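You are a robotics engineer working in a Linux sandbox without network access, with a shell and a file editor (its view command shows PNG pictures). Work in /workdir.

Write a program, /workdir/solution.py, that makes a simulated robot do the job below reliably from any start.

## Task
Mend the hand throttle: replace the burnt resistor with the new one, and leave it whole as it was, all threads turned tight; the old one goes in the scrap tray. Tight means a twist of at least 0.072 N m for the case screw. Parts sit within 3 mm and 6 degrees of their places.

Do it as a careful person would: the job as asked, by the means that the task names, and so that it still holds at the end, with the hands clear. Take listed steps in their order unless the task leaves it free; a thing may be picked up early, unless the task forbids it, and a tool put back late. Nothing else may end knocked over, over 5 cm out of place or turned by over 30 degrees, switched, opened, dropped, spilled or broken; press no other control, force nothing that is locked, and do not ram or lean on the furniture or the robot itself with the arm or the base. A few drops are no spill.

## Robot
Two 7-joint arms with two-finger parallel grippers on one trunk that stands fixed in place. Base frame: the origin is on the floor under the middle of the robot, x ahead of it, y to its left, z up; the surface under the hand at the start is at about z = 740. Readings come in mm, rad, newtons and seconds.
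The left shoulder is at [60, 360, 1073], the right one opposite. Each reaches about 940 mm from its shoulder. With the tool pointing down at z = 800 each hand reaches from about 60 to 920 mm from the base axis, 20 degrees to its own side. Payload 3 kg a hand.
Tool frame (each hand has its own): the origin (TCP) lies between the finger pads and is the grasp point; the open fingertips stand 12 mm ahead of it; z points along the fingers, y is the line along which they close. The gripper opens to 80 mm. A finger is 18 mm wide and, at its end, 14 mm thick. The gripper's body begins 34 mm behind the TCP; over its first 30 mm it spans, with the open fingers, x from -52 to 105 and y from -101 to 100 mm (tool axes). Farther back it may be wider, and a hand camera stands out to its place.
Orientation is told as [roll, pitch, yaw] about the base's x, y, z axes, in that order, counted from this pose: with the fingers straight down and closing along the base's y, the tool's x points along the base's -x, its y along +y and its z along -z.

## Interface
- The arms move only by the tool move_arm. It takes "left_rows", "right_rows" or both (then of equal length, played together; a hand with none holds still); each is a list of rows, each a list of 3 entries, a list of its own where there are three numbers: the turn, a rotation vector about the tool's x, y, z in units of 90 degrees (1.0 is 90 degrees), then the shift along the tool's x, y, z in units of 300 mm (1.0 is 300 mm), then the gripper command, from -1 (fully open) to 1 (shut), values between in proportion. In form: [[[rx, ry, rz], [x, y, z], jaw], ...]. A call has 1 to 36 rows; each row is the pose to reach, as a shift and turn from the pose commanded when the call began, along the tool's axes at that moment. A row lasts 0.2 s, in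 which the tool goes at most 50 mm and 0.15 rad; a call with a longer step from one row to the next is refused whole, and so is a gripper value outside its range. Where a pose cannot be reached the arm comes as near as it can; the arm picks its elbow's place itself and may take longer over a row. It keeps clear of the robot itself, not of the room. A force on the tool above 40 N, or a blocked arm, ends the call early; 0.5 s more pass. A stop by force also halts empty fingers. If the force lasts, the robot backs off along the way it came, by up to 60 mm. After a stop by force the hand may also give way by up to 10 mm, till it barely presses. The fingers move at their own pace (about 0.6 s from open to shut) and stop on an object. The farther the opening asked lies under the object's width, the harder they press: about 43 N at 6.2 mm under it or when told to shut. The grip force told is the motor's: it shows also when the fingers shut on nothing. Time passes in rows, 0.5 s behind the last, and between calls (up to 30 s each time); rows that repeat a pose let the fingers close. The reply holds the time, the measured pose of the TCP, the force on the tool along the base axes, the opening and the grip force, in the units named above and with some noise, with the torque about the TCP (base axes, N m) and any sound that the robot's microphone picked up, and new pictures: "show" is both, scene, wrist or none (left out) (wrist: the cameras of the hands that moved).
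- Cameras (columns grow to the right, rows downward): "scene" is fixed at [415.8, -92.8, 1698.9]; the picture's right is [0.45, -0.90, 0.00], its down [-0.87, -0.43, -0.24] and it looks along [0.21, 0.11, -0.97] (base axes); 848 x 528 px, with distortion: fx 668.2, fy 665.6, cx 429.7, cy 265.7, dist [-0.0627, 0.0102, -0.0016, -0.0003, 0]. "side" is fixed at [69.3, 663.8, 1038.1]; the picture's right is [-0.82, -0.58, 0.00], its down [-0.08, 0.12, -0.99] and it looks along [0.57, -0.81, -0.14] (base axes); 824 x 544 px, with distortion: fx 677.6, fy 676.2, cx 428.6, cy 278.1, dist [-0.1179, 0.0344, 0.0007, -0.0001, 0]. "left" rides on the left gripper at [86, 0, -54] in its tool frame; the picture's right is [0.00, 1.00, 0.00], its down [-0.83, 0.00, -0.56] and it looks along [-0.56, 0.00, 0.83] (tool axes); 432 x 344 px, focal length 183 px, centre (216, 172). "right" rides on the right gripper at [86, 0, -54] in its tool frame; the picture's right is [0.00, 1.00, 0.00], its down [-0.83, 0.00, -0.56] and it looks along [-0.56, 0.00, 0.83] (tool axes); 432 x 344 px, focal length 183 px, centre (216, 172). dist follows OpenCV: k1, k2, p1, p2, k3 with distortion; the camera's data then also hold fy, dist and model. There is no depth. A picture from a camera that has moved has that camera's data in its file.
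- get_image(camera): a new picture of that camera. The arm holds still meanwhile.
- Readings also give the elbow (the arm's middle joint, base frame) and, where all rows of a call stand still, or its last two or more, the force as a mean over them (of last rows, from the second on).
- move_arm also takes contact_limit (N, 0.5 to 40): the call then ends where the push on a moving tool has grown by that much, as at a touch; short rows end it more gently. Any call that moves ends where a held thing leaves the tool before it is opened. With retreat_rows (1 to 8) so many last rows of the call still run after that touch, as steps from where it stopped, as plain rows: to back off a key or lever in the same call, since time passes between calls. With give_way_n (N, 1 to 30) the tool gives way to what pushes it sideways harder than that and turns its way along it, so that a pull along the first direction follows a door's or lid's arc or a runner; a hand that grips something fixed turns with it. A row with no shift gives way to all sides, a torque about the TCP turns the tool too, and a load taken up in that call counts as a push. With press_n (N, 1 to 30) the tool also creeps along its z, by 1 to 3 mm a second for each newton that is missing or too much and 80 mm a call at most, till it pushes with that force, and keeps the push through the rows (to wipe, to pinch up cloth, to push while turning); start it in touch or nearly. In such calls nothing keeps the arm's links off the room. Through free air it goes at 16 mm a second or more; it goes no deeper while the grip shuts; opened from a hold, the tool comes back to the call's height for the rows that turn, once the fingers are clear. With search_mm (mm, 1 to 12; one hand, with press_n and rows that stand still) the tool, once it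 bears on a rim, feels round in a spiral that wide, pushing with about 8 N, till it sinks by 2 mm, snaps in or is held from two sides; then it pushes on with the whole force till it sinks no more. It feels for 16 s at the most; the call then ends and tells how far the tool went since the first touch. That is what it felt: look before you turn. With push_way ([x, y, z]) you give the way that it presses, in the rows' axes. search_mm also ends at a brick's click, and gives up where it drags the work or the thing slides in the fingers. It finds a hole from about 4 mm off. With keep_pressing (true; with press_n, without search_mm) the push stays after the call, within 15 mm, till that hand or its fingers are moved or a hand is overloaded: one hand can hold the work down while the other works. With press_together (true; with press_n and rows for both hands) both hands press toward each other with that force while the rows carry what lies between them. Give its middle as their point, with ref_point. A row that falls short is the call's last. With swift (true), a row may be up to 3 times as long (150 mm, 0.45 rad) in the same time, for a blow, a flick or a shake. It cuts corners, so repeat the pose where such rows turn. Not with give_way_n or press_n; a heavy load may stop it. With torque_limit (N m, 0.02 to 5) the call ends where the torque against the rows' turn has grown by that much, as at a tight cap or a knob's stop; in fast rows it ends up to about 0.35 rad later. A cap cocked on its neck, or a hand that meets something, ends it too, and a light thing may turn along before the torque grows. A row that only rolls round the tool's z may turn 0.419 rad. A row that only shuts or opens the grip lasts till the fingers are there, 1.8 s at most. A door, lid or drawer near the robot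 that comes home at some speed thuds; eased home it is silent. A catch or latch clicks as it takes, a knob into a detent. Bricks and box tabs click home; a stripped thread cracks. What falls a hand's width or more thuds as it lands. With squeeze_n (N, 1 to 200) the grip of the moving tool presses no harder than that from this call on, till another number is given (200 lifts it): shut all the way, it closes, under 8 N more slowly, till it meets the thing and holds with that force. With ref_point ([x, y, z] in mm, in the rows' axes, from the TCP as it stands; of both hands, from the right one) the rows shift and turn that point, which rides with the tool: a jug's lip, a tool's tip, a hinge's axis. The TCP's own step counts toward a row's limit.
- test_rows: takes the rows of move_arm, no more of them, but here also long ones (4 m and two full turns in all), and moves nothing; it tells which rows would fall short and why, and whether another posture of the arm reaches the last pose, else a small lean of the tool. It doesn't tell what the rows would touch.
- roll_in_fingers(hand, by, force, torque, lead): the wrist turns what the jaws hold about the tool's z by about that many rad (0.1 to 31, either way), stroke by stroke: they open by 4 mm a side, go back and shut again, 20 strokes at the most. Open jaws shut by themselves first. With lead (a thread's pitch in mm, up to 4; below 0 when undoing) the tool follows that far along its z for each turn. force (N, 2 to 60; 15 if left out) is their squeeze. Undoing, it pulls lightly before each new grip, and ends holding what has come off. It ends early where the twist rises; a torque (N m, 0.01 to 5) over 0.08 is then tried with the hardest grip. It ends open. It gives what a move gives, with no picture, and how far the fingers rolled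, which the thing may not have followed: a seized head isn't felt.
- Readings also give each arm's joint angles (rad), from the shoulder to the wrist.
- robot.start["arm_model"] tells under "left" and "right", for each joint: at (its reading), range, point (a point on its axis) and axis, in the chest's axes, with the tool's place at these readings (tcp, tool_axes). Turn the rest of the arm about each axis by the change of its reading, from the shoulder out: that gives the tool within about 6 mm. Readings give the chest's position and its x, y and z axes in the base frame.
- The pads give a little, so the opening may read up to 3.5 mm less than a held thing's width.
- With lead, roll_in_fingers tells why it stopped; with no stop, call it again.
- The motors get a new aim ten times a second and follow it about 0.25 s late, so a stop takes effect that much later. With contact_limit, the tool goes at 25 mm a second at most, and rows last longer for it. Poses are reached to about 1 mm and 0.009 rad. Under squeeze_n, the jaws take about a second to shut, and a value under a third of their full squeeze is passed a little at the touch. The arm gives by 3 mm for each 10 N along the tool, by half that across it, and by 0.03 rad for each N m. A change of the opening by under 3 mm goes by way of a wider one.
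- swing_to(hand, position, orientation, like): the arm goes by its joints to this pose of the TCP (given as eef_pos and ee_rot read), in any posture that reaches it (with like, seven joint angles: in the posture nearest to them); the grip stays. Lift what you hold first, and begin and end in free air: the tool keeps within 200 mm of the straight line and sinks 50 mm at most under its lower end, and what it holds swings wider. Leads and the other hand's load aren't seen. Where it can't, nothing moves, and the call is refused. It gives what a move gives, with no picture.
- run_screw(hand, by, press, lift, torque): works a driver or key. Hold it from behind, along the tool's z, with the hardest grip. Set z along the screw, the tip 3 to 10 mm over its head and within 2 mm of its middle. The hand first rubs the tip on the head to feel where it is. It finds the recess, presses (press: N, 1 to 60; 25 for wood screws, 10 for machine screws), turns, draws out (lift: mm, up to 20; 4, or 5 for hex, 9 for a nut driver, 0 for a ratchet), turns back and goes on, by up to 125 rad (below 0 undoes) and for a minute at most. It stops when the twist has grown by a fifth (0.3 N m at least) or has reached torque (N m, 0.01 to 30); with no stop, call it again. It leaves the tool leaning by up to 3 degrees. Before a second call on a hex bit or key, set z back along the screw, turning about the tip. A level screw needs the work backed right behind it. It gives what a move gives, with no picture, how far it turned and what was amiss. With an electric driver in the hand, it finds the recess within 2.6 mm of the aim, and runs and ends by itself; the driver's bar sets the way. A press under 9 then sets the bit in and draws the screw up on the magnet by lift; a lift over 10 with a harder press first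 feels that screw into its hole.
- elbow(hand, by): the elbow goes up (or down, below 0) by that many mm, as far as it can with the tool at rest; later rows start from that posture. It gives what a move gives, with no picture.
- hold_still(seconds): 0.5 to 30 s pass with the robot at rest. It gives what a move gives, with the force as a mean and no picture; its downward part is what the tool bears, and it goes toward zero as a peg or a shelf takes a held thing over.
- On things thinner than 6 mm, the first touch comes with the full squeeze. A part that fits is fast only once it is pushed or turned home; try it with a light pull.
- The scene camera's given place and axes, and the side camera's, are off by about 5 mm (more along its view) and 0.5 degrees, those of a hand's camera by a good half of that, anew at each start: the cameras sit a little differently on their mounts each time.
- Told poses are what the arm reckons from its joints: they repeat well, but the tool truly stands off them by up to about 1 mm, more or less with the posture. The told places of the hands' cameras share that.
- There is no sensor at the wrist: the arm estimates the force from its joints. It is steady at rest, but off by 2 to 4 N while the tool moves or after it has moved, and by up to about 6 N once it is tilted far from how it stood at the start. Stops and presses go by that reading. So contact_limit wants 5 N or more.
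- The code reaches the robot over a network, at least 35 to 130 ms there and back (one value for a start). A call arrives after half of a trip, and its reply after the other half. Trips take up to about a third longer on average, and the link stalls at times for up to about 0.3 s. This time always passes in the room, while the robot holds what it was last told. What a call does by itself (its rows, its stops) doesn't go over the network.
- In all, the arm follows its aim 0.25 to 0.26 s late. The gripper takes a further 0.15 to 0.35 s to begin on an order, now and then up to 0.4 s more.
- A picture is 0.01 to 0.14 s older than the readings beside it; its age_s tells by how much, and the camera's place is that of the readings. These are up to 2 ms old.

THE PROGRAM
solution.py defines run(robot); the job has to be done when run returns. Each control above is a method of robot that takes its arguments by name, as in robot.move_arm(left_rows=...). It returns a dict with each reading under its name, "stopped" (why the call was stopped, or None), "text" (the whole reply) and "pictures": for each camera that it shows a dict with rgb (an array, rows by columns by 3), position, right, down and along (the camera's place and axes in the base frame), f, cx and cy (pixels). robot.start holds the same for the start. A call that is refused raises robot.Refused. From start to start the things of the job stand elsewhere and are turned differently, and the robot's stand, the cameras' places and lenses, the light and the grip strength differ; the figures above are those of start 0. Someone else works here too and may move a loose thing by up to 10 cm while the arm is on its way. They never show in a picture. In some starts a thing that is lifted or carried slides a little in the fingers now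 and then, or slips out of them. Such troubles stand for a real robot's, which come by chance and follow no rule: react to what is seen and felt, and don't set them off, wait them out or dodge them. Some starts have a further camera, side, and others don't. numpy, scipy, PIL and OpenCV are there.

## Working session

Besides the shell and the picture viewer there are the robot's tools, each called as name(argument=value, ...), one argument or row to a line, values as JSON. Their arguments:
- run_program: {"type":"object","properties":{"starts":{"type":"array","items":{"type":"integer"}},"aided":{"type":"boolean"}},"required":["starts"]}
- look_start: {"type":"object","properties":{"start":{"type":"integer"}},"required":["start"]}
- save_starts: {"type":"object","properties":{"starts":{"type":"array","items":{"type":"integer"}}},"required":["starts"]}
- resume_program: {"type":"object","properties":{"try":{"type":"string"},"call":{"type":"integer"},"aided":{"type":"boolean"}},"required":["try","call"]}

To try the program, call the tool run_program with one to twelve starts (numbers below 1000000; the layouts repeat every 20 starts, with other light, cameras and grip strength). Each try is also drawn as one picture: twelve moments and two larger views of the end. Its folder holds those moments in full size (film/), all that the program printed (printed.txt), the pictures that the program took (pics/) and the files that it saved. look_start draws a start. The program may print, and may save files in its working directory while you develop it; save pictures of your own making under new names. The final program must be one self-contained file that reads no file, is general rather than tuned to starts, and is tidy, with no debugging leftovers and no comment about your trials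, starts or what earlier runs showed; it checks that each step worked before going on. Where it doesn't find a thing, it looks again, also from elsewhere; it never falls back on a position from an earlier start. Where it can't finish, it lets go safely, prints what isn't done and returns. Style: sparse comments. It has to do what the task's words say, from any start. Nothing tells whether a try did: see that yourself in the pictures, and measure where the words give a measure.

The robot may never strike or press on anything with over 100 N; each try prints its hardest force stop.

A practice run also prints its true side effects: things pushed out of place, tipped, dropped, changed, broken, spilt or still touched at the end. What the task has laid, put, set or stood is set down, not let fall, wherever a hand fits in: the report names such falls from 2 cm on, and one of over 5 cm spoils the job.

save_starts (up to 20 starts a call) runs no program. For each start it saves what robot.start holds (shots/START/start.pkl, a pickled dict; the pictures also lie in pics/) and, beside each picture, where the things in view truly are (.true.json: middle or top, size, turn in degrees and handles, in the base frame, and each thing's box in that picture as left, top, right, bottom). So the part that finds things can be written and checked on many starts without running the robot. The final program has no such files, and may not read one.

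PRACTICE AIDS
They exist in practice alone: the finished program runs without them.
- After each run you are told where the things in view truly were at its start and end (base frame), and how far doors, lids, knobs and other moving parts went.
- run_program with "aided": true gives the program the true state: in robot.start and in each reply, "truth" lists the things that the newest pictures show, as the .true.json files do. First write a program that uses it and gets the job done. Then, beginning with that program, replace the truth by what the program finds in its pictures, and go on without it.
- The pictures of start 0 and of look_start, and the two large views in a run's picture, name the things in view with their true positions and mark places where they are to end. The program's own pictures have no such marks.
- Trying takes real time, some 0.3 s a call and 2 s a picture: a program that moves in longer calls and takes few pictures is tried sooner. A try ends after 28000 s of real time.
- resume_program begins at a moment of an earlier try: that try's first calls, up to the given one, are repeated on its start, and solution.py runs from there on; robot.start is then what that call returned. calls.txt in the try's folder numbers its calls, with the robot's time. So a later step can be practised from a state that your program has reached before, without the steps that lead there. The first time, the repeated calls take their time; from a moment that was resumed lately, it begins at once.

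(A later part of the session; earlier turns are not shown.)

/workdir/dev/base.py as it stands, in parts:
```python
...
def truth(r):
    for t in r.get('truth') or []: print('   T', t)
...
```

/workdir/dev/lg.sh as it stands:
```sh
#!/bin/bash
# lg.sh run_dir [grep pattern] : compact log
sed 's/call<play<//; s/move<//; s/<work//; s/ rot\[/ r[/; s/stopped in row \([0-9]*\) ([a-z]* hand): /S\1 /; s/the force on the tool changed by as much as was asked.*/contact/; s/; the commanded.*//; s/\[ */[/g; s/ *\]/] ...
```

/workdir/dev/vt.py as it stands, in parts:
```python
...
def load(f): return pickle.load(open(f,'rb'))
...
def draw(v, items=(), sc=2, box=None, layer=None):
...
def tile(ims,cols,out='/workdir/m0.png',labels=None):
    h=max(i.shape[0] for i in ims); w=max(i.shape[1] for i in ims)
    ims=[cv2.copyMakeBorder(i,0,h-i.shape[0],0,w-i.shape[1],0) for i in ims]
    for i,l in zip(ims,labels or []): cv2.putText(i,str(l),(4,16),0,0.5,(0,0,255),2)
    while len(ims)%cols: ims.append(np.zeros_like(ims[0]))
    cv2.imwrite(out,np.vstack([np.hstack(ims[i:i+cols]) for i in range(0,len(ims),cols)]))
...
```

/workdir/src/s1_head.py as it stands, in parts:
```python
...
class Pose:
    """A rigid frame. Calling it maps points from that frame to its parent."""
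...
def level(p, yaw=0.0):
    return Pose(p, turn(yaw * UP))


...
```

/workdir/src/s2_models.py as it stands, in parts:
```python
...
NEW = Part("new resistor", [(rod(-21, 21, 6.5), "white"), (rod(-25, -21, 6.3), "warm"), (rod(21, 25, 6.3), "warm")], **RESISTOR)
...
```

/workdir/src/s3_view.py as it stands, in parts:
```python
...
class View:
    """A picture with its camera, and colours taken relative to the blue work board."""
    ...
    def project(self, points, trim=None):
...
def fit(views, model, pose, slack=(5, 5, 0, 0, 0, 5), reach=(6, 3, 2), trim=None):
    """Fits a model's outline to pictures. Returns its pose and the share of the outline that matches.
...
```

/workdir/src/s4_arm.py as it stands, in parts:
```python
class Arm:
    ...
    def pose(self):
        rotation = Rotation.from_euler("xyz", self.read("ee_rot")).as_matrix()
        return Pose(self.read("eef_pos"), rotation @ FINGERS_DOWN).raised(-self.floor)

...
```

View /workdir/m0.png

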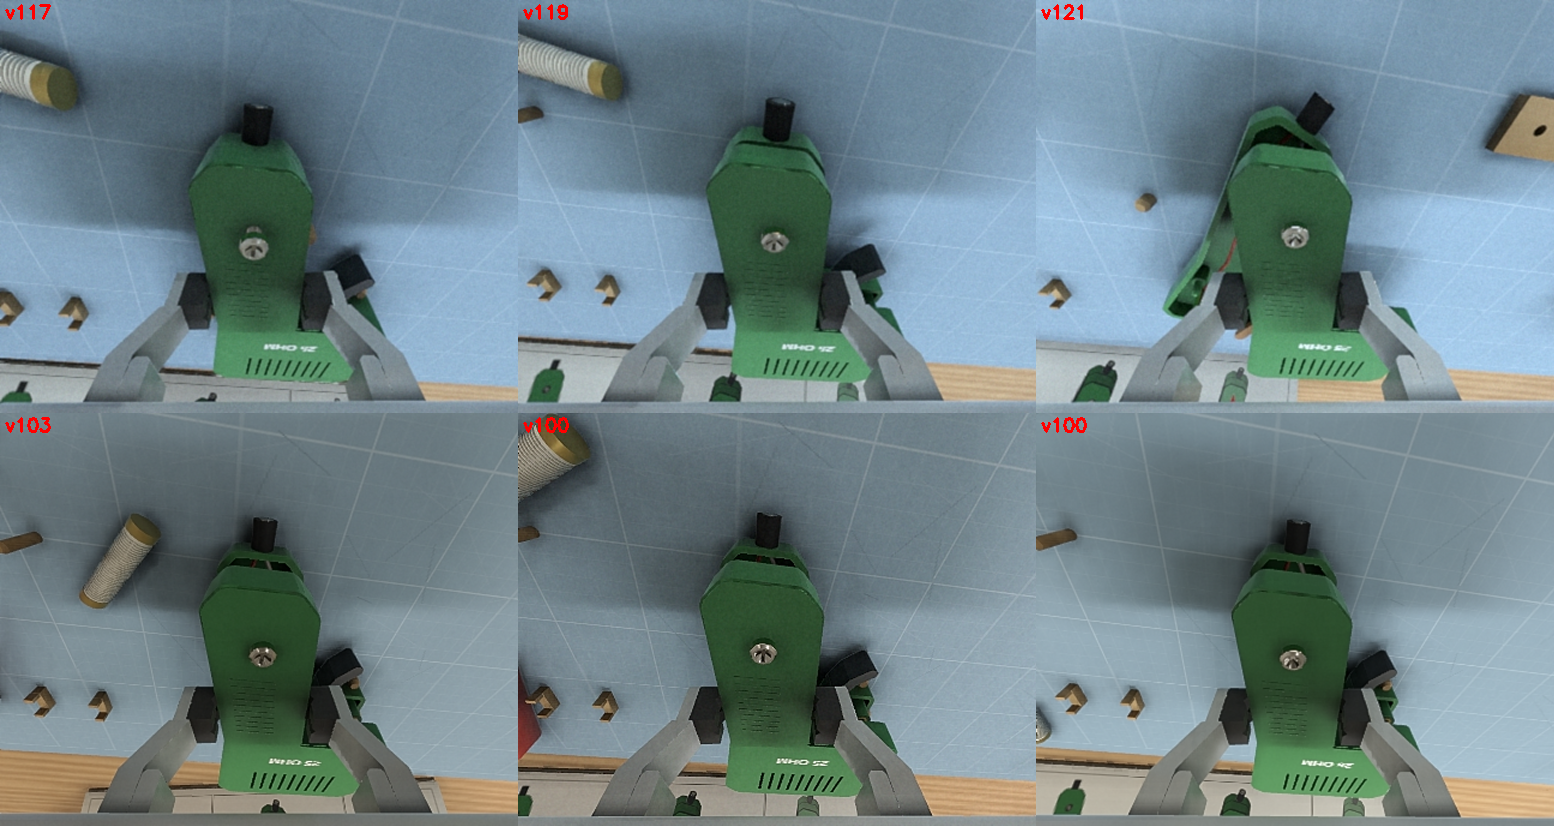

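```bash
cd /workdir; cat > dev/f.sh <<'E'
#!/bin/bash
# f.sh run from-pattern keep-names n : log from a pattern on, with only the named things in the truth
/workdir/dev/lg.sh $1 | awk -v p="$2" '$0~p{f=1} f' | python3 -c "
import sys,re
keep='$3'.split(',')
for l in sys.stdin:
    l=l.rstrip()
    if l.startswith('VIEW'):
        h=l.split(' ',3); l=' '.join(h[:2])+' '+h[2][:24]+' '+'; '.join(t for t in (h[3] if len(h)>3 else '').split('; ') if t.split(' ')[0] in keep)
    l=re.sub(r'<(run|bring|locate|take_off|put_back|fit_new)','',l); l=re.sub(r' q7 \S+','',l); l=l.replace(' r0.0 p0.0','')
    print(l[:${5:-190}])" | head -${4:-60}
E
chmod +x dev/f.sh; dev/f.sh 018_start1 "= scrap_burnt" new,case 75 | grep -v "go<travel"
```

```text
 = scrap_burnt t=348 #187
VIEW 189 look_at<overview<guesses new [546, -77, 753] y-39; case [598, 20, 757] y-90
 SPOT guesses new resistor [([543.0, -77.0], 135, 1.05), ([558.0, -90.0], 135, 0.66)]
VIEW 192 look_at<measure<b new [546, -77, 753] y-39; case [598, 20, 757] y-90
VIEW 194 look_at<measure<b new [546, -77, 753] y-39; case [598, 20, 757] y-90
 FIT measure ['new resistor'] [192, 194] [545.4 -78.6 5.08] r0.2 p3.8 y140.97 m0.80 delta [-2.63 -0.11 -1.42] r0.2 p3.8 y5.97
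 FIT measure ['new resistor'] [192, 194] [545.22 -78.49 6.5] y140.69 m0.84 delta [0.21 0.03 0.] y-0.28
 = measure new resistor [545.22 -78.49 6.5] y140.69 t=362 #194
VIEW 196 look_at<find_case< new [546, -77, 753] y-39; case [598, 20, 757] y-90
 FIT find_case ['case'] [196] [587.88 24.17 0.] y-0.38 m0.85 delta [0.14 -2.51 0.] y-0.08
 = find_case case t=363 #196
#198 366.1 l go<pick p[548.6 -79.8 29.9] r[0.2 0. -39.3] F[0.7 1.1 0.4] op19.1 gf0
#199 367.7 l feel<pick p[547.1 -80.3 15.4] r[0.2 0. -39.3] F[-0.1 -0.7 -1.9] op19.1 gf0
 = feel -0.24 t=368 #199
#200 368.9 l grip<pick p[547.7 -81. 15.5] r[0.2 0. -39.3] F[-0.4 0.8 -1.1] op11.6 gf24
VIEW 201 check_hold<pick<fi new [545, -78, 752] y-39 t1; case [598, 20, 757] y-90
 FIT check_hold<pick ['new resistor'] [201] [544.31 -78.77 6.61] r0.0 p0.7 y141.31 m0.74 delta [1.44 0.45 0.01] r0.0 p0.7 y0.62
 = check_hold 1.71 t=369 #201
#202 370.6 l go<pick p[547.6 -80.5 46.4] r[0.2 0. -39.3] F[-0.4 1.8 0.8] op11.6 gf24
VIEW 203 check_hold<pick<fi new [545, -77, 784] y-39 t1; case [598, 20, 757] y-90
 FIT check_hold<pick ['new resistor'] [203] [544.25 -78.27 37.43] r0.0 p0.8 y141.09 m0.94 delta [1.41 0.43 -0.07] r0.0 p0.8 y0.40
 = check_hold 1.66 t=371 #203
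 = pick new resistor t=371 #203
VIEW 205 check_hold<deliver new [660, 26, 783] y-90 t12; case [598, 20, 757] y-90
 FIT check_hold<deliver ['new resistor'] [205] [659.84 23.78 36.6] r-13.0 p1.7 y89.25 m0.79 delta [0.52 0.01 -0.73] r-0.0 p1.6 y-0.21
 = check_hold 1.58 t=373 #205
#206 374.2 l feel<lower p[657.7 21.7 35.3] r[13.1 -0.2 -90.] F[0.9 -1.3 1.6] op11.6 gf24
 = feel 0.03 t=374 #206
VIEW 207 check_hold<lower<deliver new [660, 27, 773] y-90 t12; case [598, 20, 757] y-90
 FIT check_hold<lower ['new resistor'] [207] [659.63 26.22 27.59] r-12.9 p0.3 y89.84 m0.77 delta [1.95 -0.17 0.97] r-0.0 p0.1 y-0.13
 = check_hold 2.21 t=374 #207
#208 375.8 l feel<lower p[658.1 21.7 31.4] r[13.1 -0.1 -90.5] F[1.3 -0.9 -0.8] op11.9 gf24 ["S3 contact
#209 377.1 l feel<lower p[658.2 21. 30.7] r[13.1 -0.1 -90.5] F[-1.1 -0.5 0.4] op11.9 gf24 ["S2 contact
#210 378.1 l feel<lower p[658.2 20.8 30.4] r[13.3 0.1 -90.5] F[0.1 0.4 4.8] op11.6 gf24
 = feel 3.16 t=378 #210
VIEW 211 check_hold<lower<deliver new [661, 26, 768] y-90 t13; case [598, 20, 757] y-90
 FIT check_hold<lower ['new resistor'] [211] [660.34 26.63 21.95] r-13.2 p1.0 y89.00 m0.59 delta [3.24 -0.13 0.18] r-0.0 p1.2 y-0.20
 = check_hold 3.45 t=378 #211
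 TROUBLE lower the new resistor met something on its way down
VIEW 213 check_hold<lay_down<reco new [545, -76, 784] y-39 t3; case [585, 8, 757] y-92
 FIT check_hold<lay_down ['new resistor'] [213] [544.05 -77.51 38.] r-0.1 p-3.2 y140.87 m0.91 delta [1.9 0.92 1.09] r-0.0 p-3.1 y0.29
 = check_hold 3.46 t=380 #213
#214 382.5 l feel<lower p[546.9 -80.6 22.6] r[0.1 0.1 -39.4] F[2.4 1. -0.5] op11.9 gf24
 = feel -0.78 t=382 #214
VIEW 215 check_hold<lower<lay_dow new [544, -77, 760] y-39 t3; case [585, 8, 757] y-92
 FIT check_hold<lower ['new resistor'] [215] [542.87 -78.05 14.74] r0.0 p-3.2 y140.98 m0.84 delta [2.12 0.6 1.03] r-0.0 p-3.1 y0.40
 = check_hold 3.49 t=382 #215
#216 384.2 l feel<lower p[547.6 -80.3 16.2] r[0.1 0.1 -39.4] F[0. -0.2 -1.4] op11.9 gf24 ["S4 contact
 = feel 2.28 t=384 #216
VIEW 217 check_hold<lower<lay_dow new [545, -77, 754] y-39 t3; case [585, 8, 757] y-92
 FIT check_hold<lower ['new resistor'] [217] [543.57 -77.66 8.65] r0.1 p-3.4 y140.67 m0.82 delta [2.17 0.54 1.34] r-0.0 p-3.3 y0.10
 = check_hold 3.77 t=384 #217
#218 385.1 l lower<lay_down p[547.6 -80.4 16.2] r[0.1 0.1 -39.4] F[0.2 0.3 -1.9] op11.9 gf24
#219 386.3 l grip<let_go<lower p[547.6 -80.4 16.2] r[0.1 0.1 -39.4] F[-0.3 0.9 -2.2] op19.7 gf0
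#220 387.4 l go<let_go p[547.6 -80.2 40.8] r[0.1 0.1 -39.4] F[0.8 0.7 0.2] op19.7 gf0
 = let_go t=387 #220
 = lower t=387 #220
 = lay_down t=387 #220
 = recover t=387 #220
VIEW 222 look_at<measure<b new [545, -77, 753] y-39; case [585, 8, 757] y-92
VIEW 224 look_at<measure<b new [545, -77, 753] y-39; case [585, 8, 757] y-92
 FIT measure ['new resistor'] [222, 224] [544.09 -78.3 4.74] r0.1 p4.3 y140.51 m0.80 delta [1.42 0.62 -2.56] r-0.0 p4.5 y-0.07
 FIT measure ['new resistor'] [222, 224] [543.83 -78.29 6.5] y140.32 m0.75 delta [0.21 0.16 0.] y-0.19
 = measure new resistor [543.83 -78.29 6.5] y140.32 t=393 #224
```

```bash
cd /workdir; for s in 2 17 8; do dev/f.sh 018_start$s "= scrap_burnt" new 500 | grep -vE "go<travel|^ *= (feel|let_go|recover|find_case|check)|FIT measure|SPOT|VIEW.*look_at|FIT find_case" | head -22; echo; done
```

```text
 = scrap_burnt t=383 #215
 = measure new resistor [575.95 -55.75 6.5] y99.78 t=397 #222
#226 401.5 l go<pick p[577.3 -59.1 33.7] r[0.2 0. -80.1] F[0.3 0.7 8.7] op18.8 gf0
#227 402.7 l feel<pick p[577.5 -58.8 33.9] r[0.1 -0.2 -80.1] F[-0.4 0.4 1.3] op18.8 gf0 ["S3 contact
#228 403.8 l feel<pick p[577. -58.8 33.8] r[-0.1 -0.2 -80.1] F[1.2 0. 0.5] op19.0 gf1 ["S2 contact
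 TROUBLE pick the fingers met something on the way to the new resistor
#229 405.0 l go<let_go p[576.8 -58.5 59.3] r[0. -0.2 -80.1] F[1.5 -0.7 1.7] op18.8 gf0
 = measure new resistor [576.3 -55.91 6.5] y99.33 t=410 #233
#237 415.0 l go<pick p[577.2 -58.5 33.9] r[-0.2 -0.2 -80.8] F[-0.9 1.2 8.6] op19.1 gf1
#238 416.2 l feel<pick p[577.6 -58.7 34.1] r[-0.2 -0.1 -80.8] F[-0.4 -0.2 0.7] op19.0 gf0 ["S3 contact
#239 417.4 l feel<pick p[577.4 -58.7 34.1] r[-0.2 -0.1 -80.8] F[-0.9 -1.8 0.4] op19.0 gf0 ["S3 contact
 TROUBLE pick the fingers met something on the way to the new resistor
#240 418.7 l go<let_go p[577.3 -58.4 58.3] r[-0.1 -0.1 -80.8] F[1.1 -1.5 -0.4] op19.0 gf0
 = measure new resistor [576.2 -56.23 6.5] y99.08 t=424 #244
#248 428.8 l go<pick p[577.1 -59.5 33.8] r[0.3 0. -80.9] F[0.6 1.5 6.5] op19.7 gf0
#249 429.9 l feel<pick p[577. -59.5 34.] r[0.2 -0.1 -81.] F[0.3 -0.2 2.] op19.7 gf1 ["S2 contact
#250 431.1 l feel<pick p[577.1 -59.6 34.] r[-0.2 0.1 -81.] F[1.2 1.1 0.9] op19.7 gf0 ["S3 contact
 TROUBLE pick the fingers met something on the way to the new resistor
#251 432.3 l go<let_go p[576.7 -59.4 58.7] r[-0.2 0.1 -81.] F[1.5 0.2 0.3] op19.7 gf0
 = measure new resistor [576.52 -55.86 6.5] y99.06 t=438 #255
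#259 441.9 l go<pick p[577.4 -58.7 33.6] r[-0.2 -0.1 -80.9] F[-1.7 0.4 6.9] op19.0 gf0
#260 443.1 l feel<pick p[577.8 -58.7 33.8] r[-0.3 -0.3 -80.9] F[1.9 -1.1 1.] op18.8 gf0 ["S3 contact

 = scrap_burnt t=361 #207
 = measure new resistor [656.69 228.62 6.5] y89.95 t=384 #221
#225 389.1 l go<pick p[656.2 225.2 29.1] r[0.1 -0.1 -90.1] F[-2.1 1.3 0.3] op19.5 gf0
#226 390.9 l feel<pick p[656.4 225.6 18.3] r[0.1 -0.1 -90.1] F[-1. 0. 1.8] op19.5 gf0 ["S5 contact
#227 392.0 l feel<pick p[656.4 225.6 18.3] r[0.1 -0.1 -90.1] F[-1.3 0.4 1.2] op19.5 gf0 ["S1 contact
 TROUBLE pick the fingers met something on the way to the new resistor
#228 393.1 l go<let_go p[656.9 225.6 43.1] r[0.1 -0.2 -90.1] F[-1.8 0.4 0.5] op19.5 gf0
 = measure new resistor [656.81 228.83 6.5] y89.89 t=398 #232
#236 403.4 l go<pick p[656.7 225.7 28.9] r[0. -0.1 -90.3] F[-2. 0. 0.7] op19.5 gf0
#237 405.4 l feel<pick p[656.5 225.6 18.3] r[0. -0.1 -90.3] F[-2.7 0.2 1.] op19.5 gf1 ["S5 contact
#238 406.5 l feel<pick p[656.7 225.6 18.3] r[0. -0.1 -90.3] F[-2.5 0.2 0.2] op19.5 gf0 ["S1 contact
 TROUBLE pick the fingers met something on the way to the new resistor
#239 407.6 l go<let_go p[656.5 225.4 42.8] r[0. -0.1 -90.3] F[-1.3 0.2 -0.1] op19.5 gf0
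 = measure new resistor [656.78 228.7 6.5] y90.19 t=413 #243
#247 417.8 l go<pick p[657. 225.7 29.9] r[-0.2 0. -89.9] F[-1.7 0.5 1.4] op19.5 gf0
#248 419.6 l feel<pick p[657.2 226.1 18.1] r[-0.2 0. -89.9] F[-2.3 0.4 0.6] op19.5 gf0 ["S5 contact
#249 420.3 l feel<pick p[657.3 226.1 18.1] r[-0.2 0. -89.9] F[-3.5 1. 4.9] op19.8 gf1
 TROUBLE pick the fingers met something on the way to the new resistor
#250 421.4 l go<let_go p[656.8 225.8 40.3] r[-0.1 0. -89.8] F[-0.8 0.8 -0.5] op19.5 gf0
 = measure new resistor [656.84 228.84 6.5] y90.01 t=426 #254
#258 431.9 l go<pick p[656.7 225.9 29.9] r[-0.1 0. -89.8] F[-1.1 1.3 -0.3] op18.9 gf0
#259 433.8 l feel<pick p[657. 225.4 18.3] r[-0.1 0. -89.8] F[-1.3 1.1 -0.6] op18.9 gf0 ["S5 contact

 = scrap_burnt t=366 #206
 = measure new resistor [795.22 -151.48 2.88] r0.0 p0.4 y172.80 t=375 #212
 = free_place new resistor [699.84 -45.65 6.5] y172.80 t=380 #218
#220 384.0 r go<pick p[792.7 -151.3 26.6] r[0.1 -0.2 -7.2] F[0.8 0.3 2.4] op19.5 gf0
#221 385.6 r feel<pick p[791.4 -150.7 12.4] r[0. -0.2 -7.2] F[0.3 0.4 0.7] op19.5 gf0
#222 386.7 r grip<pick p[791.6 -150.7 12.4] r[-0.2 -0.4 -7.2] F[-0.7 1. 2.9] op12.2 gf22
VIEW 223 check_hold<pick<fi new [794, -151, 752] y173
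 FIT check_hold<pick ['new resistor'] [223] [792.07 -151.26 7.79] r0.2 p-0.9 y172.89 m0.90 delta [3.33 0.48 4.93] r-0.0 p-1.5 y0.10
#224 388.4 r go<pick p[791. -150.8 46.4] r[-0.2 -0.4 -7.2] F[-1.4 -0.3 -0.5] op12.2 gf22
VIEW 225 check_hold<pick<fi new [794, -151, 786] y173
 FIT check_hold<pick ['new resistor'] [225] [794.08 -151.51 39.87] r0.2 p0.6 y173.73 m0.87 delta [0.75 0.29 2.99] r0.0 p0.1 y0.92
 = pick new resistor t=388 #225
VIEW 227 check_hold<deliver new [760, 72, 787] y-90 t12
 FIT check_hold<deliver ['new resistor'] [227] [759.94 69.35 42.62] r13.0 p-0.7 y-90.87 m0.81 delta [3.97 0.38 5.27] r0.0 p-0.9 y-0.06
#228 393.2 r feel<lower p[759.5 70.2 36.] r[-13. 0. 89.8] F[0.5 0.3 1.] op12.2 gf22
VIEW 229 check_hold<lower<deliver new [761, 73, 776] y-90 t12
 FIT check_hold<lower ['new resistor'] [229] [760.89 70.28 31.27] r13.0 p-0.1 y-90.49 m0.84 delta [3.75 0.29 4.63] r0.0 p-0.3 y-0.27
#230 394.4 r feel<lower p[759.3 70.2 28.9] r[-13.1 0. 89.8] F[1.1 0. 3.1] op12.2 gf22
VIEW 231 check_hold<lower<deliver new [761, 72, 769] y-90 t13
 FIT check_hold<lower ['new resistor'] [231] [761.43 70.79 22.37] r13.1 p4.3 y-89.21 m0.48 delta [3.24 0.6 2.7] r-0.0 p4.3 y-0.02
#232 395.5 r feel<lower p[760. 70.7 26.9] r[-13.2 0.1 89.8] F[-1.2 -0.2 6.] op12.2 gf22
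VIEW 233 check_hold<lower<deliver new [761, 73, 767] y-91 t13
Exception ignored on flushing sys.stdout:
BrokenPipeError: [Errno 32] Broken pipe
```

```bash
cd /workdir/dev; cat >> vt.py <<'E'
_VC={}
def getv(run,n):
    if run not in _VC: _VC[run]=load(f'/workdir/runs/{run}/views.pkl')
    d=[x for x in _VC[run] if x['n']==n][0]
    pic=dict(d['cam'],rgb=cv2.imread(f'/workdir/runs/{run}/v{n:03d}.png')[:,:,::-1])
    v=View(pic,d['floor'],d['trim'].copy(),Pose(d['p'],d['R']),d['op']); v.truth={t['name']:t for t in d['truth']}; v.d=d; v.n=n; return v
def views_of(run,who=''):
    if run not in _VC: _VC[run]=load(f'/workdir/runs/{run}/views.pkl')
    return [x['n'] for x in _VC[run] if who in x['who']]
def crop(v,items,half=45,sc=5,layer=None):
    im=draw(v,items,sc,None,layer); model,pose=items[0]
    c=v.project(pose(np.vstack([p for p,_ in model]))); c=((c.min(0)+c.max(0))/2*sc).astype(int); h=half*sc
    im=cv2.copyMakeBorder(im,h,h,h,h,0); c=c.clip(0,np.array(im.shape[1::-1])-2*h); return im[c[1]:c[1]+2*h,c[0]:c[0]+2*h].copy()
def fm(P): return "%s y%.1f lean%.1f"%(P.p,P.yaw,P.lean)
E
python3 - <<'E'
from vt import *
ims=[]
for run,ns,P in (('018_start1',(192,194),level((545.22,-78.49,6.5),140.7)),('018_start8',(210,212),level((794,-151,6.5),172.8)),('018_start2',(220,222),level((575.95,-55.75,6.5),99.8))):
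    vs=[getv(run,n) for n in ns]
    P,m=fit(vs,NEW.pieces,P,reach=(3,2)); print(fm(P),m,vs[0].truth['new resistor']['centre'])
    for v in vs: ims.append(crop(v,[(NEW.pieces,P)],45,5))
for run,n,P in (('018_start1',201,level((544.31,-78.77,6.6),141.3)),('018_start1',203,level((544.25,-78.27,37.43),141.1))):
    ims.append(crop(getv(run,n),[(NEW.pieces,P)],56,4))
tile(ims,4)
E
```

```text
[545.19 -78.54   6.5 ] y140.6 lean0.0 0.8048780487804879 [546.0, -77.0, 753.0]
[ 793.9  -152.15    6.5 ] y171.6 lean0.0 0.6779661016949152 [794.0, -151.0, 753.0]
[575.96 -55.74   6.5 ] y99.8 lean0.0 0.753968253968254 [577.0, -56.0, 753.0]
```

View /workdir/m0.png

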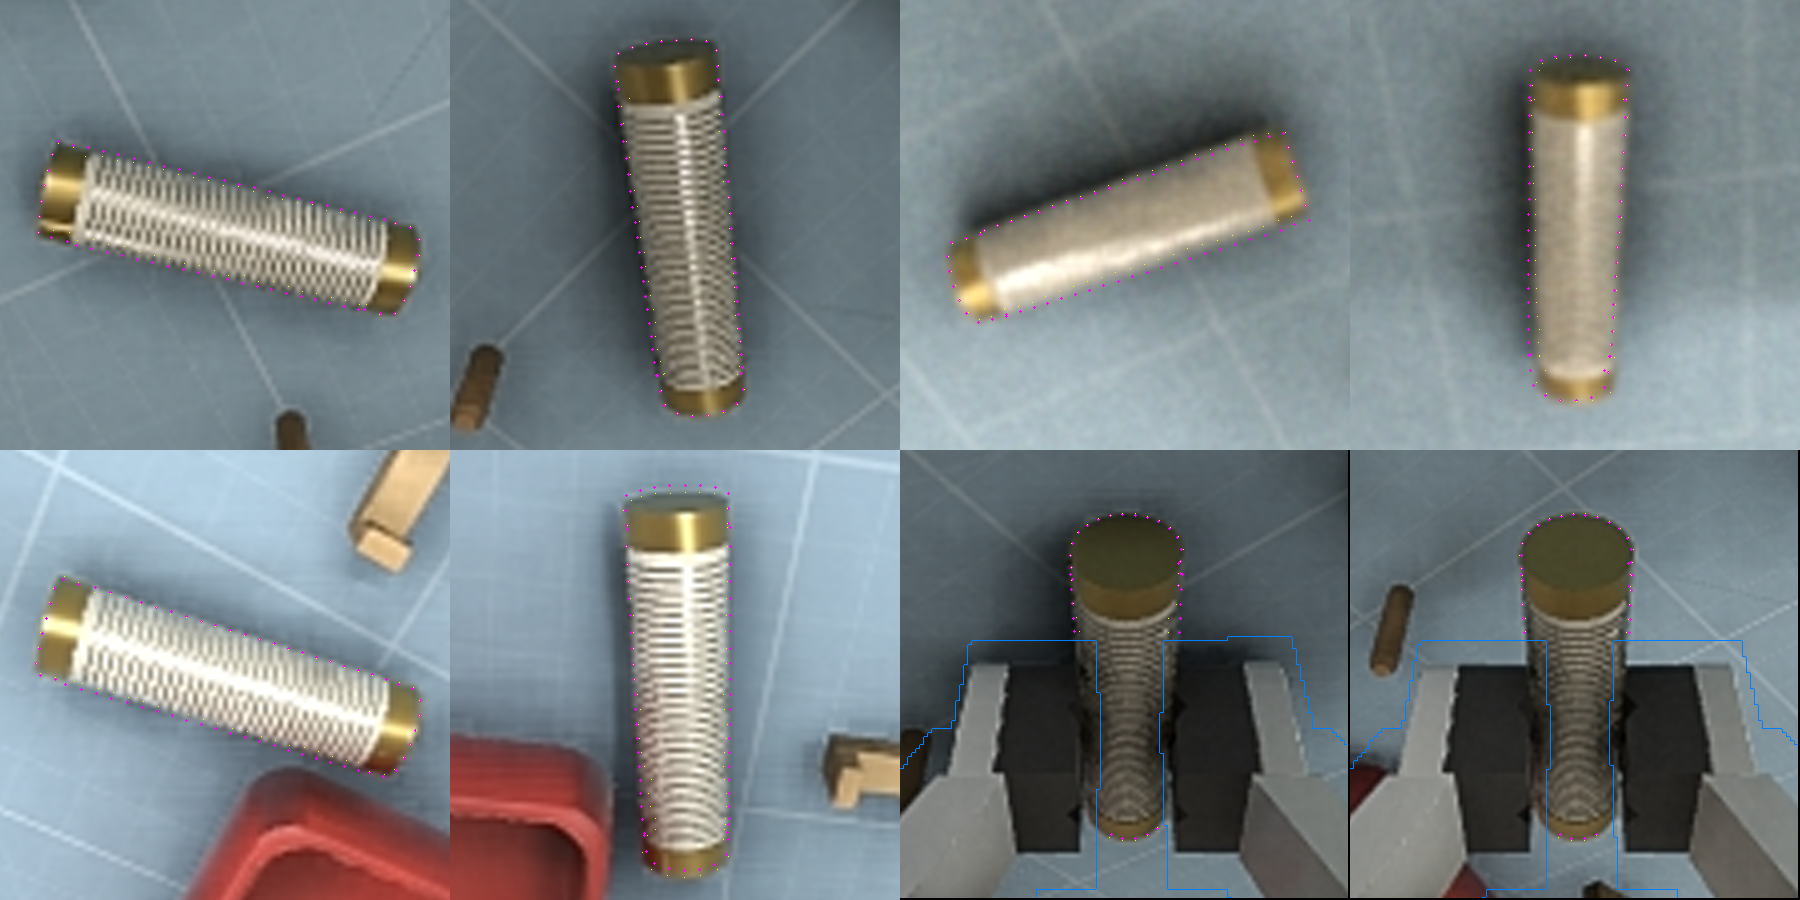

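```bash
cd /workdir; for s in 0 6; do dev/f.sh 018_start$s "= fit_new" trigger,cover,case 500 170 2>/dev/null| grep -vE "go<travel|^ *= (feel|let_go|recover|find_case|check|lower|pick|measure)|SPOT|VIEW.*look_at|stroke|straddle|go<head|grip<head|go<touch|go<spin|go<let|go<pick" | head -64; echo; done
```

```text
 = fit_new t=391 #220
 FIT measure ['trigger'] [222, 224] [491.79 116.28 0.54] r-0.7 p0.5 y-0.60 m0.86 delta [-0.18 0.14 0.54] r-0.7 p0.5 y-0.33
 FIT measure ['trigger'] [222, 224] [491.95 116.32 0.] y-0.26 m0.85 delta [0.16 0.03 0.] y0.34
 FIT find_case ['case'] [226] [541.2 75.63 0.] y-0.01 m0.70 delta [-0.6 -0.18 0.] y0.38
#229 400.6 l feel<pick p[471.6 117.5 23.7] r[0.1 0.1 -8.2] F[1.7 0.7 -1.3] op13.6 gf0
#230 401.8 l grip<pick p[471.5 118. 23.8] r[-0.1 -0.1 -8.2] F[1.6 -1.3 -0.2] op6.2 gf43
VIEW 231 check_hold<pick<pu trigger [489, 119, 757] y-87; cover [567, 211, 754] y-90; case [550, 71, 757] y-90
 FIT check_hold<pick ['trigger'] [231] [492.72 116.15 -0.45] r-0.0 p0.4 y1.26 m0.62 delta [0.87 0.03 -0.63] r0.2 p0.6 y1.52
VIEW 233 check_hold<pick<pu trigger [488, 120, 788] y-87; cover [567, 211, 754] y-90; case [550, 71, 757] y-90
 FIT check_hold<pick ['trigger'] [233] [491.86 116.33 31.31] r-0.3 p-0.4 y1.08 m0.91 delta [0.31 0.2 0.13] r-0.1 p-0.2 y1.34
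VIEW 235 check_hold<deliver trigger [577, 91, 788] y-89 t1; cover [567, 211, 754] y-90; case [550, 71, 757] y-90
 FIT check_hold<deliver ['trigger'] [235] [579.74 88.14 34.03] r0.1 p-2.5 y-0.36 m0.64 delta [-0.25 0.18 2.86] r0.1 p-2.6 y1.50
#236 406.5 l feel<lower p[559.5 88.7 48.7] r[0.1 0.2 -9.8] F[0.2 -0.4 -1.] op6.2 gf43
VIEW 237 check_hold<lower<deliver trigger [577, 90, 782] y-89 t1; cover [567, 211, 754] y-90; case [550, 71, 757] y-90
 FIT check_hold<lower ['trigger'] [237] [581.15 86.61 23.29] r-0.1 p0.9 y-0.45 m0.76 delta [1.46 0.31 -1.68] r-0.1 p0.9 y1.41
#238 407.9 l feel<lower p[559.2 89.7 40.5] r[0.1 0.2 -9.8] F[0.4 0.8 -0.2] op6.2 gf43
VIEW 239 check_hold<lower<deliver trigger [576, 91, 774] y-89 t1; cover [567, 211, 754] y-90; case [550, 71, 757] y-90
 FIT check_hold<lower ['trigger'] [239] [580.21 87.55 15.71] r0.1 p1.3 y-0.34 m0.76 delta [0.82 0.22 -1.07] r0.1 p1.2 y1.53
#240 409.6 l feel<lower p[559.3 89.8 27.] r[0.1 0.2 -9.8] F[1.2 -0.4 -0.4] op6.2 gf43
VIEW 241 check_hold<lower<deliver trigger [577, 91, 760] y-89 t1; cover [567, 211, 754] y-90; case [550, 71, 757] y-90
 FIT check_hold<lower ['trigger'] [241] [580.51 87.56 2.58] r0.0 p0.6 y-0.19 m0.44 delta [1.03 0.15 -0.7] r0.0 p0.6 y1.67
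#242 410.8 l grip<let_go<lower p[559.3 89.8 27.1] r[0.1 0.2 -9.8] F[1.6 -0.6 -0.6] op13.2 gf0
 FIT measure ['trigger'] [245, 247] [579.96 87.31 4.12] r-1.5 p-2.4 y-0.34 m0.67 delta [0.49 -0.12 0.84] r-1.5 p-2.4 y1.53
 FIT measure ['trigger'] [245, 247] [579.96 87.31 4.12] r-1.5 p-2.4 y-0.34 m0.67 delta [-1.33 -0.1 4.12] r-1.5 p-2.4 y-0.34
 FIT measure ['trigger'] [245, 247] [697.43 73.33 -17.1] r19.7 p7.7 y84.65 m0.14 delta [-4.83 -19.87 -17.1] r19.7 p7.7 y-5.35
 FIT measure ['trigger'] [245, 247] [579.95 87.32 4.14] r-1.5 p-2.4 y-0.34 m0.67 delta [2.37 -0.09 -5.86] r-1.5 p-2.4 y-0.34
 FIT measure ['trigger'] [245, 247] [664.27 71.18 9.76] r0.5 p2.4 y92.80 m0.07 delta [0.43 0.33 -0.24] r0.5 p2.4 y2.80
 FIT find_case ['case'] [249] [540.94 75.55 0.] y0.16 m0.67 delta [-0.26 -0.08 0.] y0.17
 = bring trigger t=420 #249
 = put_back trigger t=420 #249
 FIT measure ['cover'] [251, 253] [551.54 215.58 -12.98] r-0.2 p0.1 y0.29 m0.95 delta [0.03 0.08 0.02] r-0.2 p0.1 y-0.06
 FIT measure ['cover'] [251, 253] [551.48 215.59 -13.] y0.34 m0.96 delta [-0.06 0.01 0.] y0.04
 FIT find_case ['case'] [255] [540.71 75.64 0.] y-0.11 m0.78 delta [-0.22 0.09 0.] y-0.27
#258 433.1 l feel<pick p[548.1 186.8 20.8] r[-0.1 0.1 7.8] F[0.6 0.7 -0.6] op46.1 gf0
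#259 434.7 l grip<pick p[548. 187. 20.5] r[-0.1 0. 7.8] F[1.6 0.9 -0.2] op38.6 gf43
VIEW 260 check_hold<pick<pu trigger [576, 91, 760] y-89 t2; cover [567, 211, 754] y-90; case [550, 71, 757] y-90
 FIT check_hold<pick ['cover'] [260] [551.56 215.72 -12.56] r-0.1 p0.0 y0.19 m0.99 delta [0.09 0.06 0.72] r-0.1 p0.1 y-0.15
VIEW 262 check_hold<pick<pu trigger [576, 91, 760] y-89 t2; cover [567, 211, 785] y-90; case [550, 71, 757] y-90
 FIT check_hold<pick ['cover'] [262] [551.75 215.8 18.17] r-0.2 p-0.0 y0.20 m0.97 delta [0.25 -0.06 0.47] r-0.2 p-0.0 y-0.14
VIEW 264 check_hold<deliver trigger [576, 91, 760] y-89 t2; cover [556, 70, 785] y-90; case [550, 71, 757] y-90
 FIT check_hold<deliver ['cover'] [264] [540.63 75.02 18.28] r-0.2 p-0.0 y-0.13 m0.79 delta [-0.11 -0.05 0.45] r-0.2 p-0.0 y-0.18
#265 440.1 l feel<lower p[536.6 47.6 48.5] r[0. 0.1 7.5] F[1. 0. -1.7] op38.6 gf43
VIEW 266 check_hold<lower<deliver trigger [576, 91, 760] y-89 t2; cover [555, 71, 782] y-90; case [550, 71, 757] y-90
 FIT check_hold<lower ['cover'] [266] [540.34 76.42 15.34] r0.4 p0.0 y-0.10 m0.73 delta [0.2 0.15 0.62] r0.3 p0.0 y-0.15
#267 441.7 l feel<lower p[536.9 47.6 39.3] r[0. 0.1 7.5] F[1.4 0.3 -0.9] op38.6 gf42
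VIEW 268 check_hold<lower<deliver trigger [576, 91, 760] y-89 t2; cover [556, 71, 773] y-90; case [550, 71, 757] y-90
 FIT check_hold<lower ['cover'] [268] [539.91 76.21 6.2] r0.1 p-0.0 y-0.06 m0.73 delta [-0.53 -0.06 0.68] r0.0 p-0.0 y-0.11
#269 443.4 l feel<lower p[537.2 46.6 33.6] r[0. 0.1 7.5] F[1.2 0.6 1.5] op38.6 gf43 ["S3 contact
VIEW 270 check_hold<lower<deliver trigger [576, 91, 760] y-89 t2; cover [556, 70, 767] y-90; case [550, 71, 757] y-90
 FIT check_hold<lower ['cover'] [270] [540.48 75.11 0.26] r-0.1 p-0.1 y-0.18 m0.72 delta [-0.26 -0.16 0.44] r-0.1 p-0.1 y-0.23
#271 444.3 l lower<deliver p[537.3 46.6 33.6] r[0. 0.1 7.5] F[1.8 0.3 0.8] op38.6 gf43
#272 445.8 l grip<let_go<lower p[537.3 46.6 33.5] r[0. 0.1 7.5] F[1.8 0.2 0.1] op45.6 gf0
 FIT measure ['cover'] [275, 277] [541.18 75.26 0.32] r-0.3 p0.5 y-0.30 m0.82 delta [0.35 -0.01 0.49] r-0.3 p0.5 y-0.35
 FIT find_case ['throttle'] [279] [541. 74.94 0.] y-0.06 m0.91 delta [0.29 -0.69 0.] y0.05
 = bring cover t=453 #279
 = put_back cover t=453 #279
 FIT find_case_in ['throttle'] [281] [541.21 74.93 0.] y-0.06 m0.94 delta [0.2 -0.01 0.] y0.00
#283 456.9 l roll<spin_in p[578.9 111. 55.] r[0.2 -0.1 96.2] F[2.7 -0.5 -1.1] op79.7 gf0
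 = spin t=518 #295
#299 523.0 l feel<touch p[578.6 110.4 45.] r[0.1 0.1 -68.1] F[1.3 0.7 0.3] op0.0 gf34 ["S5 contact
 = touch -2.50 t=523 #299
 = head_rise -0.00 t=524 #300
 = run_in t=524 #300
#301 525.4 l roll<tighten_by_hand<tighten_screws p[579.2 110.6 55.] r[-0.2 0.2 29.4] F[1. 0.8 0.7] op0.0 gf33

 = fit_new t=476 #277
 FIT measure ['trigger'] [280, 282] [660.38 -123.62 -1.05] r-0.1 p0.5 y-31.09 m0.85 delta [-0.05 -0.17 -1.05] r-0.1 p0.5 y-0.18
 FIT measure ['trigger'] [280, 282] [660.58 -123.23 0.] y-30.88 m0.85 delta [-0.03 0.43 0.] y0.20
 FIT find_case ['case'] [284] [739.8 -23.63 0.] y0.66 m0.64 delta [0.25 -1.43 0.] y0.34
#287 493.2 l feel<pick p[643.6 -111.7 22.7] r[0.1 -0.1 -38.8] F[0.2 1.1 -1.7] op13.3 gf0
#288 494.2 l grip<pick p[643.6 -111.6 22.7] r[0.1 -0.1 -38.8] F[0.3 1.1 -2.] op6.5 gf44
VIEW 289 check_hold<pick<pu trigger [660, -119, 757] y-117 t1; cover [696, 50, 754] y-60; case [749, -29, 757] y-90
 FIT check_hold<pick ['trigger'] [289] [661.2 -123.92 -0.58] r0.1 p-0.2 y-28.84 m0.65 delta [1.01 0.17 -0.58] r0.1 p-0.2 y2.04
VIEW 291 check_hold<pick<pu trigger [660, -119, 788] y-117 t1; cover [696, 50, 754] y-60; case [749, -29, 757] y-90
 FIT check_hold<pick ['trigger'] [291] [661.12 -123.44 30.8] r-0.0 p-0.3 y-28.88 m0.91 delta [0.84 0.28 -0.6] r-0.0 p-0.3 y2.00
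VIEW 293 check_hold<deliver trigger [775, -8, 787] y-88 t1; cover [696, 50, 754] y-60; case [749, -29, 757] y-90
 FIT check_hold<deliver ['trigger'] [293] [779.12 -11.67 29.11] r-0.2 p-1.0 y0.31 m0.69 delta [1.23 0.77 -1.39] r-0.2 p-1.0 y2.04
#294 499.4 l feel<lower p[758.3 -9.4 47.4] r[0.3 -0.3 -9.6] F[-1.5 -1.2 -0.4] op6.5 gf44
VIEW 295 check_hold<lower<deliver trigger [776, -8, 782] y-88 t1; cover [696, 50, 754] y-60; case [749, -29, 757] y-90
 FIT check_hold<lower ['trigger'] [295] [779.37 -11.61 23.91] r0.1 p-0.5 y0.24 m0.67 delta [0.62 0.07 -0.86] r-0.1 p-0.3 y1.96
#296 501.5 l feel<lower p[757.8 -9.8 40.] r[0.2 -0.2 -9.2] F[-0.3 -2.1 -0.6] op6.5 gf44
VIEW 297 check_hold<lower<deliver trigger [776, -8, 774] y-87 t1; cover [696, 50, 754] y-60; case [749, -28, 757] y-90
 FIT check_hold<lower ['trigger'] [297] [778.96 -11.6 18.25] r-0.4 p-2.2 y0.83 m0.71 delta [0.75 0.36 0.93] r-0.5 p-2.1 y2.16
#298 503.3 l feel<lower p[757.8 -9.6 26.6] r[0.1 -0.4 -9.2] F[0.2 -3.3 -1.] op6.5 gf44
VIEW 299 check_hold<lower<deliver trigger [776, -8, 761] y-87 t1; cover [696, 50, 754] y-60; case [750, -28, 757] y-90
 FIT check_hold<lower ['trigger'] [299] [779.45 -11.61 2.86] r-0.3 p-0.6 y0.59 m0.27 delta [1.16 0.22 -1.14] r-0.2 p-0.3 y1.85
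#300 504.3 l lower<deliver p[757.7 -9.6 26.5] r[0.1 -0.4 -9.2] F[0.4 -3.6 -2.] op6.5 gf44
#301 505.5 l grip<let_go<lower p[757.7 -8.3 27.] r[0.1 -0.4 -9.2] F[-1.2 0.8 -2.7] op13.7 gf0
 FIT measure ['trigger'] [305, 307] [777.69 -11.89 3.32] r-0.6 p-1.5 y0.09 m0.44 delta [-0.5 -0.1 -0.58] r-0.5 p-1.2 y1.35
 FIT measure ['trigger'] [305, 307] [777.7 -11.88 3.29] r-0.6 p-1.5 y0.10 m0.45 delta [-2.3 -0.04 3.29] r-0.6 p-1.5 y0.10
 FIT measure ['trigger'] [305, 307] [860.17 -61.1 16.54] r-26.5 p-0.9 y101.08 m0.21 delta [8.13 12.4 16.54] r-26.5 p-0.9 y11.08
 FIT measure ['trigger'] [305, 307] [777.67 -11.9 3.32] r-0.7 p-1.5 y0.10 m0.44 delta [6.93 -0.06 -6.68] r-0.7 p-1.5 y0.10
 FIT measure ['trigger'] [305, 307] [847.11 -60.58 20.53] r-15.2 p-0.8 y99.90 m0.20 delta [-0.61 8.8 10.53] r-15.2 p-0.8 y9.90
 FIT measure ['trigger'] [311, 313] [778.81 -10.43 1.66] r6.7 p-4.5 y7.61 m0.37 delta [-1.04 0.87 1.66] r6.7 p-4.5 y0.11
 FIT measure ['trigger'] [311, 313] [778.84 -10.64 1.77] r7.0 p-4.7 y7.23 m0.38 delta [-2.59 2.77 1.77] r7.0 p-4.7 y-0.27
 FIT measure ['trigger'] [311, 313] [861.03 -45.78 14.9] r-16.9 p1.5 y96.38 m0.18 delta [2.45 9.61 14.9] r-16.9 p1.5 y6.38
 FIT measure ['trigger'] [311, 313] [776.75 -16.06 3.8] r-14.8 p0.4 y-1.96 m0.47 delta [6.09 -3.01 -6.2] r-14.8 p0.4 y-1.96
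 FIT measure ['trigger'] [311, 313] [850.44 -44.4 17.94] r-5.8 p1.0 y95.30 m0.16 delta [-3.58 1.68 7.94] r-5.8 p1.0 y5.30
 FIT find_case ['case'] [315] [738.68 -23.75 0.] y-0.17 m0.87 delta [-1.13 -0.1 0.] y-0.83
 = free_place trigger [638.68 -53.75 0.] y-31.96 t=535 #319
#322 540.0 r feel<pick p[754.6 -7.7 27.] r[-10.4 -7.2 -9.8] F[0.3 0.8 2.7] op13.7 gf0
 TROUBLE pick the fingers met something on the way to the trigger
 FIT measure ['trigger'] [326, 328] [778.6 -12.06 2.36] r0.4 p-1.6 y0.28 m0.69 delta [1.71 4.3 -0.35] r15.3 p-2.4 y1.67
 FIT measure ['trigger'] [326, 328] [778.61 -12.02 2.36] r0.6 p-1.6 y0.31 m0.69 delta [-5.51 2.23 2.36] r0.6 p-1.6 y0.31
 FIT measure ['trigger'] [326, 328] [866.91 -23.25 10.4] r-8.4 p2.5 y93.56 m0.18 delta [9.52 6.08 10.4] r-8.4 p2.5 y3.56
 FIT measure ['trigger'] [326, 328] [856.89 -19.22 13.86] r3.1 p1.6 y92.99 m0.18 delta [0.59 -4.27 3.86] r3.1 p1.6 y2.99
 FIT measure ['trigger'] [326, 328] [849.61 13.31 10.12] r-0.8 p3.1 y90.78 m0.06 delta [9.05 1.16 0.12] r-0.8 p3.1 y0.78
 FIT measure ['trigger'] [326, 328] [778.61 -13.68 0.] y-0.82 m0.56 delta [0.01 -1.63 0.] y-1.10
 FIT find_case ['case'] [330] [739.39 -24.11 0.] y0.20 m0.67 delta [0.71 -0.36 0.] y0.37
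#333 558.2 l feel<pick p[758.6 -11.8 25.4] r[-0.1 -0.2 -8.8] F[0.7 -0.2 2.5] op14.1 gf0
#334 559.4 l grip<pick p[758.5 -11.7 25.4] r[-0.1 -0.3 -8.9] F[0. -0.6 3.8] op6.5 gf44
VIEW 335 check_hold<pick<pu trigger [776, -10, 760] y-88 t2; cover [696, 50, 754] y-60; case [750, -30, 757] y-90
 FIT check_hold<pick ['trigger'] [335] [779.21 -13.61 0.81] r-0.3 p-5.0 y0.91 m0.25 delta [0.71 0.2 0.79] r-0.3 p-4.9 y1.78
VIEW 337 check_hold<pick<pu trigger [776, -10, 789] y-87 t2; cover [696, 50, 754] y-60; case [750, -30, 757] y-90
 FIT check_hold<pick ['trigger'] [337] [779.17 -13.26 30.28] r0.3 p-0.6 y0.81 m0.68 delta [0.72 -0.05 1.72] r0.1 p-0.7 y1.57
VIEW 339 check_hold<deliver trigger [775, -9, 791] y-88 t2; cover [696, 50, 754] y-60; case [750, -30, 757] y-90
 FIT check_hold<deliver ['trigger'] [339] [778.92 -13.04 32.16] r0.2 p-0.3 y-0.25 m0.67 delta [1.19 -0.05 1.18] r0.1 p-0.3 y1.55
#340 563.5 l feel<lower p[758.3 -9.5 50.5] r[-0.1 -0.1 -9.8] F[0.9 1. -1.1] op6.5 gf44
VIEW 341 check_hold<lower<deliver trigger [776, -8, 785] y-88 t2; cover [696, 50, 754] y-60; case [750, -30, 757] y-90
 FIT check_hold<lower ['trigger'] [341] [779.17 -11.77 26.63] r0.1 p-0.7 y-0.23 m0.68 delta [0.97 0.16 1.57] r0.1 p-0.8 y1.56
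#342 564.9 l feel<lower p[757.7 -9.6 42.7] r[-0.1 -0.2 -9.8] F[-0.4 1.3 0.2] op6.5 gf44
VIEW 343 check_hold<lower<deliver trigger [775, -8, 778] y-88 t2; cover [696, 50, 754] y-60; case [750, -30, 757] y-90
 FIT check_hold<lower ['trigger'] [343] [778.6 -12.14 19.93] r-0.1 p-1.6 y-0.08 m0.75 delta [0.98 -0.1 2.65] r-0.1 p-1.7 y1.71
#344 566.7 l feel<lower p[757.7 -10. 28.5] r[0. -0.2 -9.8] F[1.2 -1.1 0.8] op6.5 gf44
VIEW 345 check_hold<lower<deliver trigger [775, -9, 763] y-88 t2; cover [696, 50, 754] y-60; case [749, -29, 757] y-90
 FIT check_hold<lower ['trigger'] [345] [779.25 -12.24 5.88] r-0.0 p-1.4 y-0.03 m0.42 delta [1.61 0.18 2.79] r-0.1 p-1.4 y1.77
#346 568.1 l grip<let_go<lower p[757.6 -10.1 28.6] r[0. -0.2 -9.8] F[1.2 -0.9 0.5] op13.7 gf0
 FIT measure ['trigger'] [350, 352] [777.67 -12.34 3.7] r-0.8 p-1.4 y0.01 m0.48 delta [0.04 0.02 0.62] r-1.0 p-1.5 y1.80
 FIT measure ['trigger'] [350, 352] [777.66 -12.38 3.69] r-1.0 p-1.4 y-0.00 m0.48 delta [-1.78 0.01 3.69] r-1.0 p-1.4 y-0.00
```

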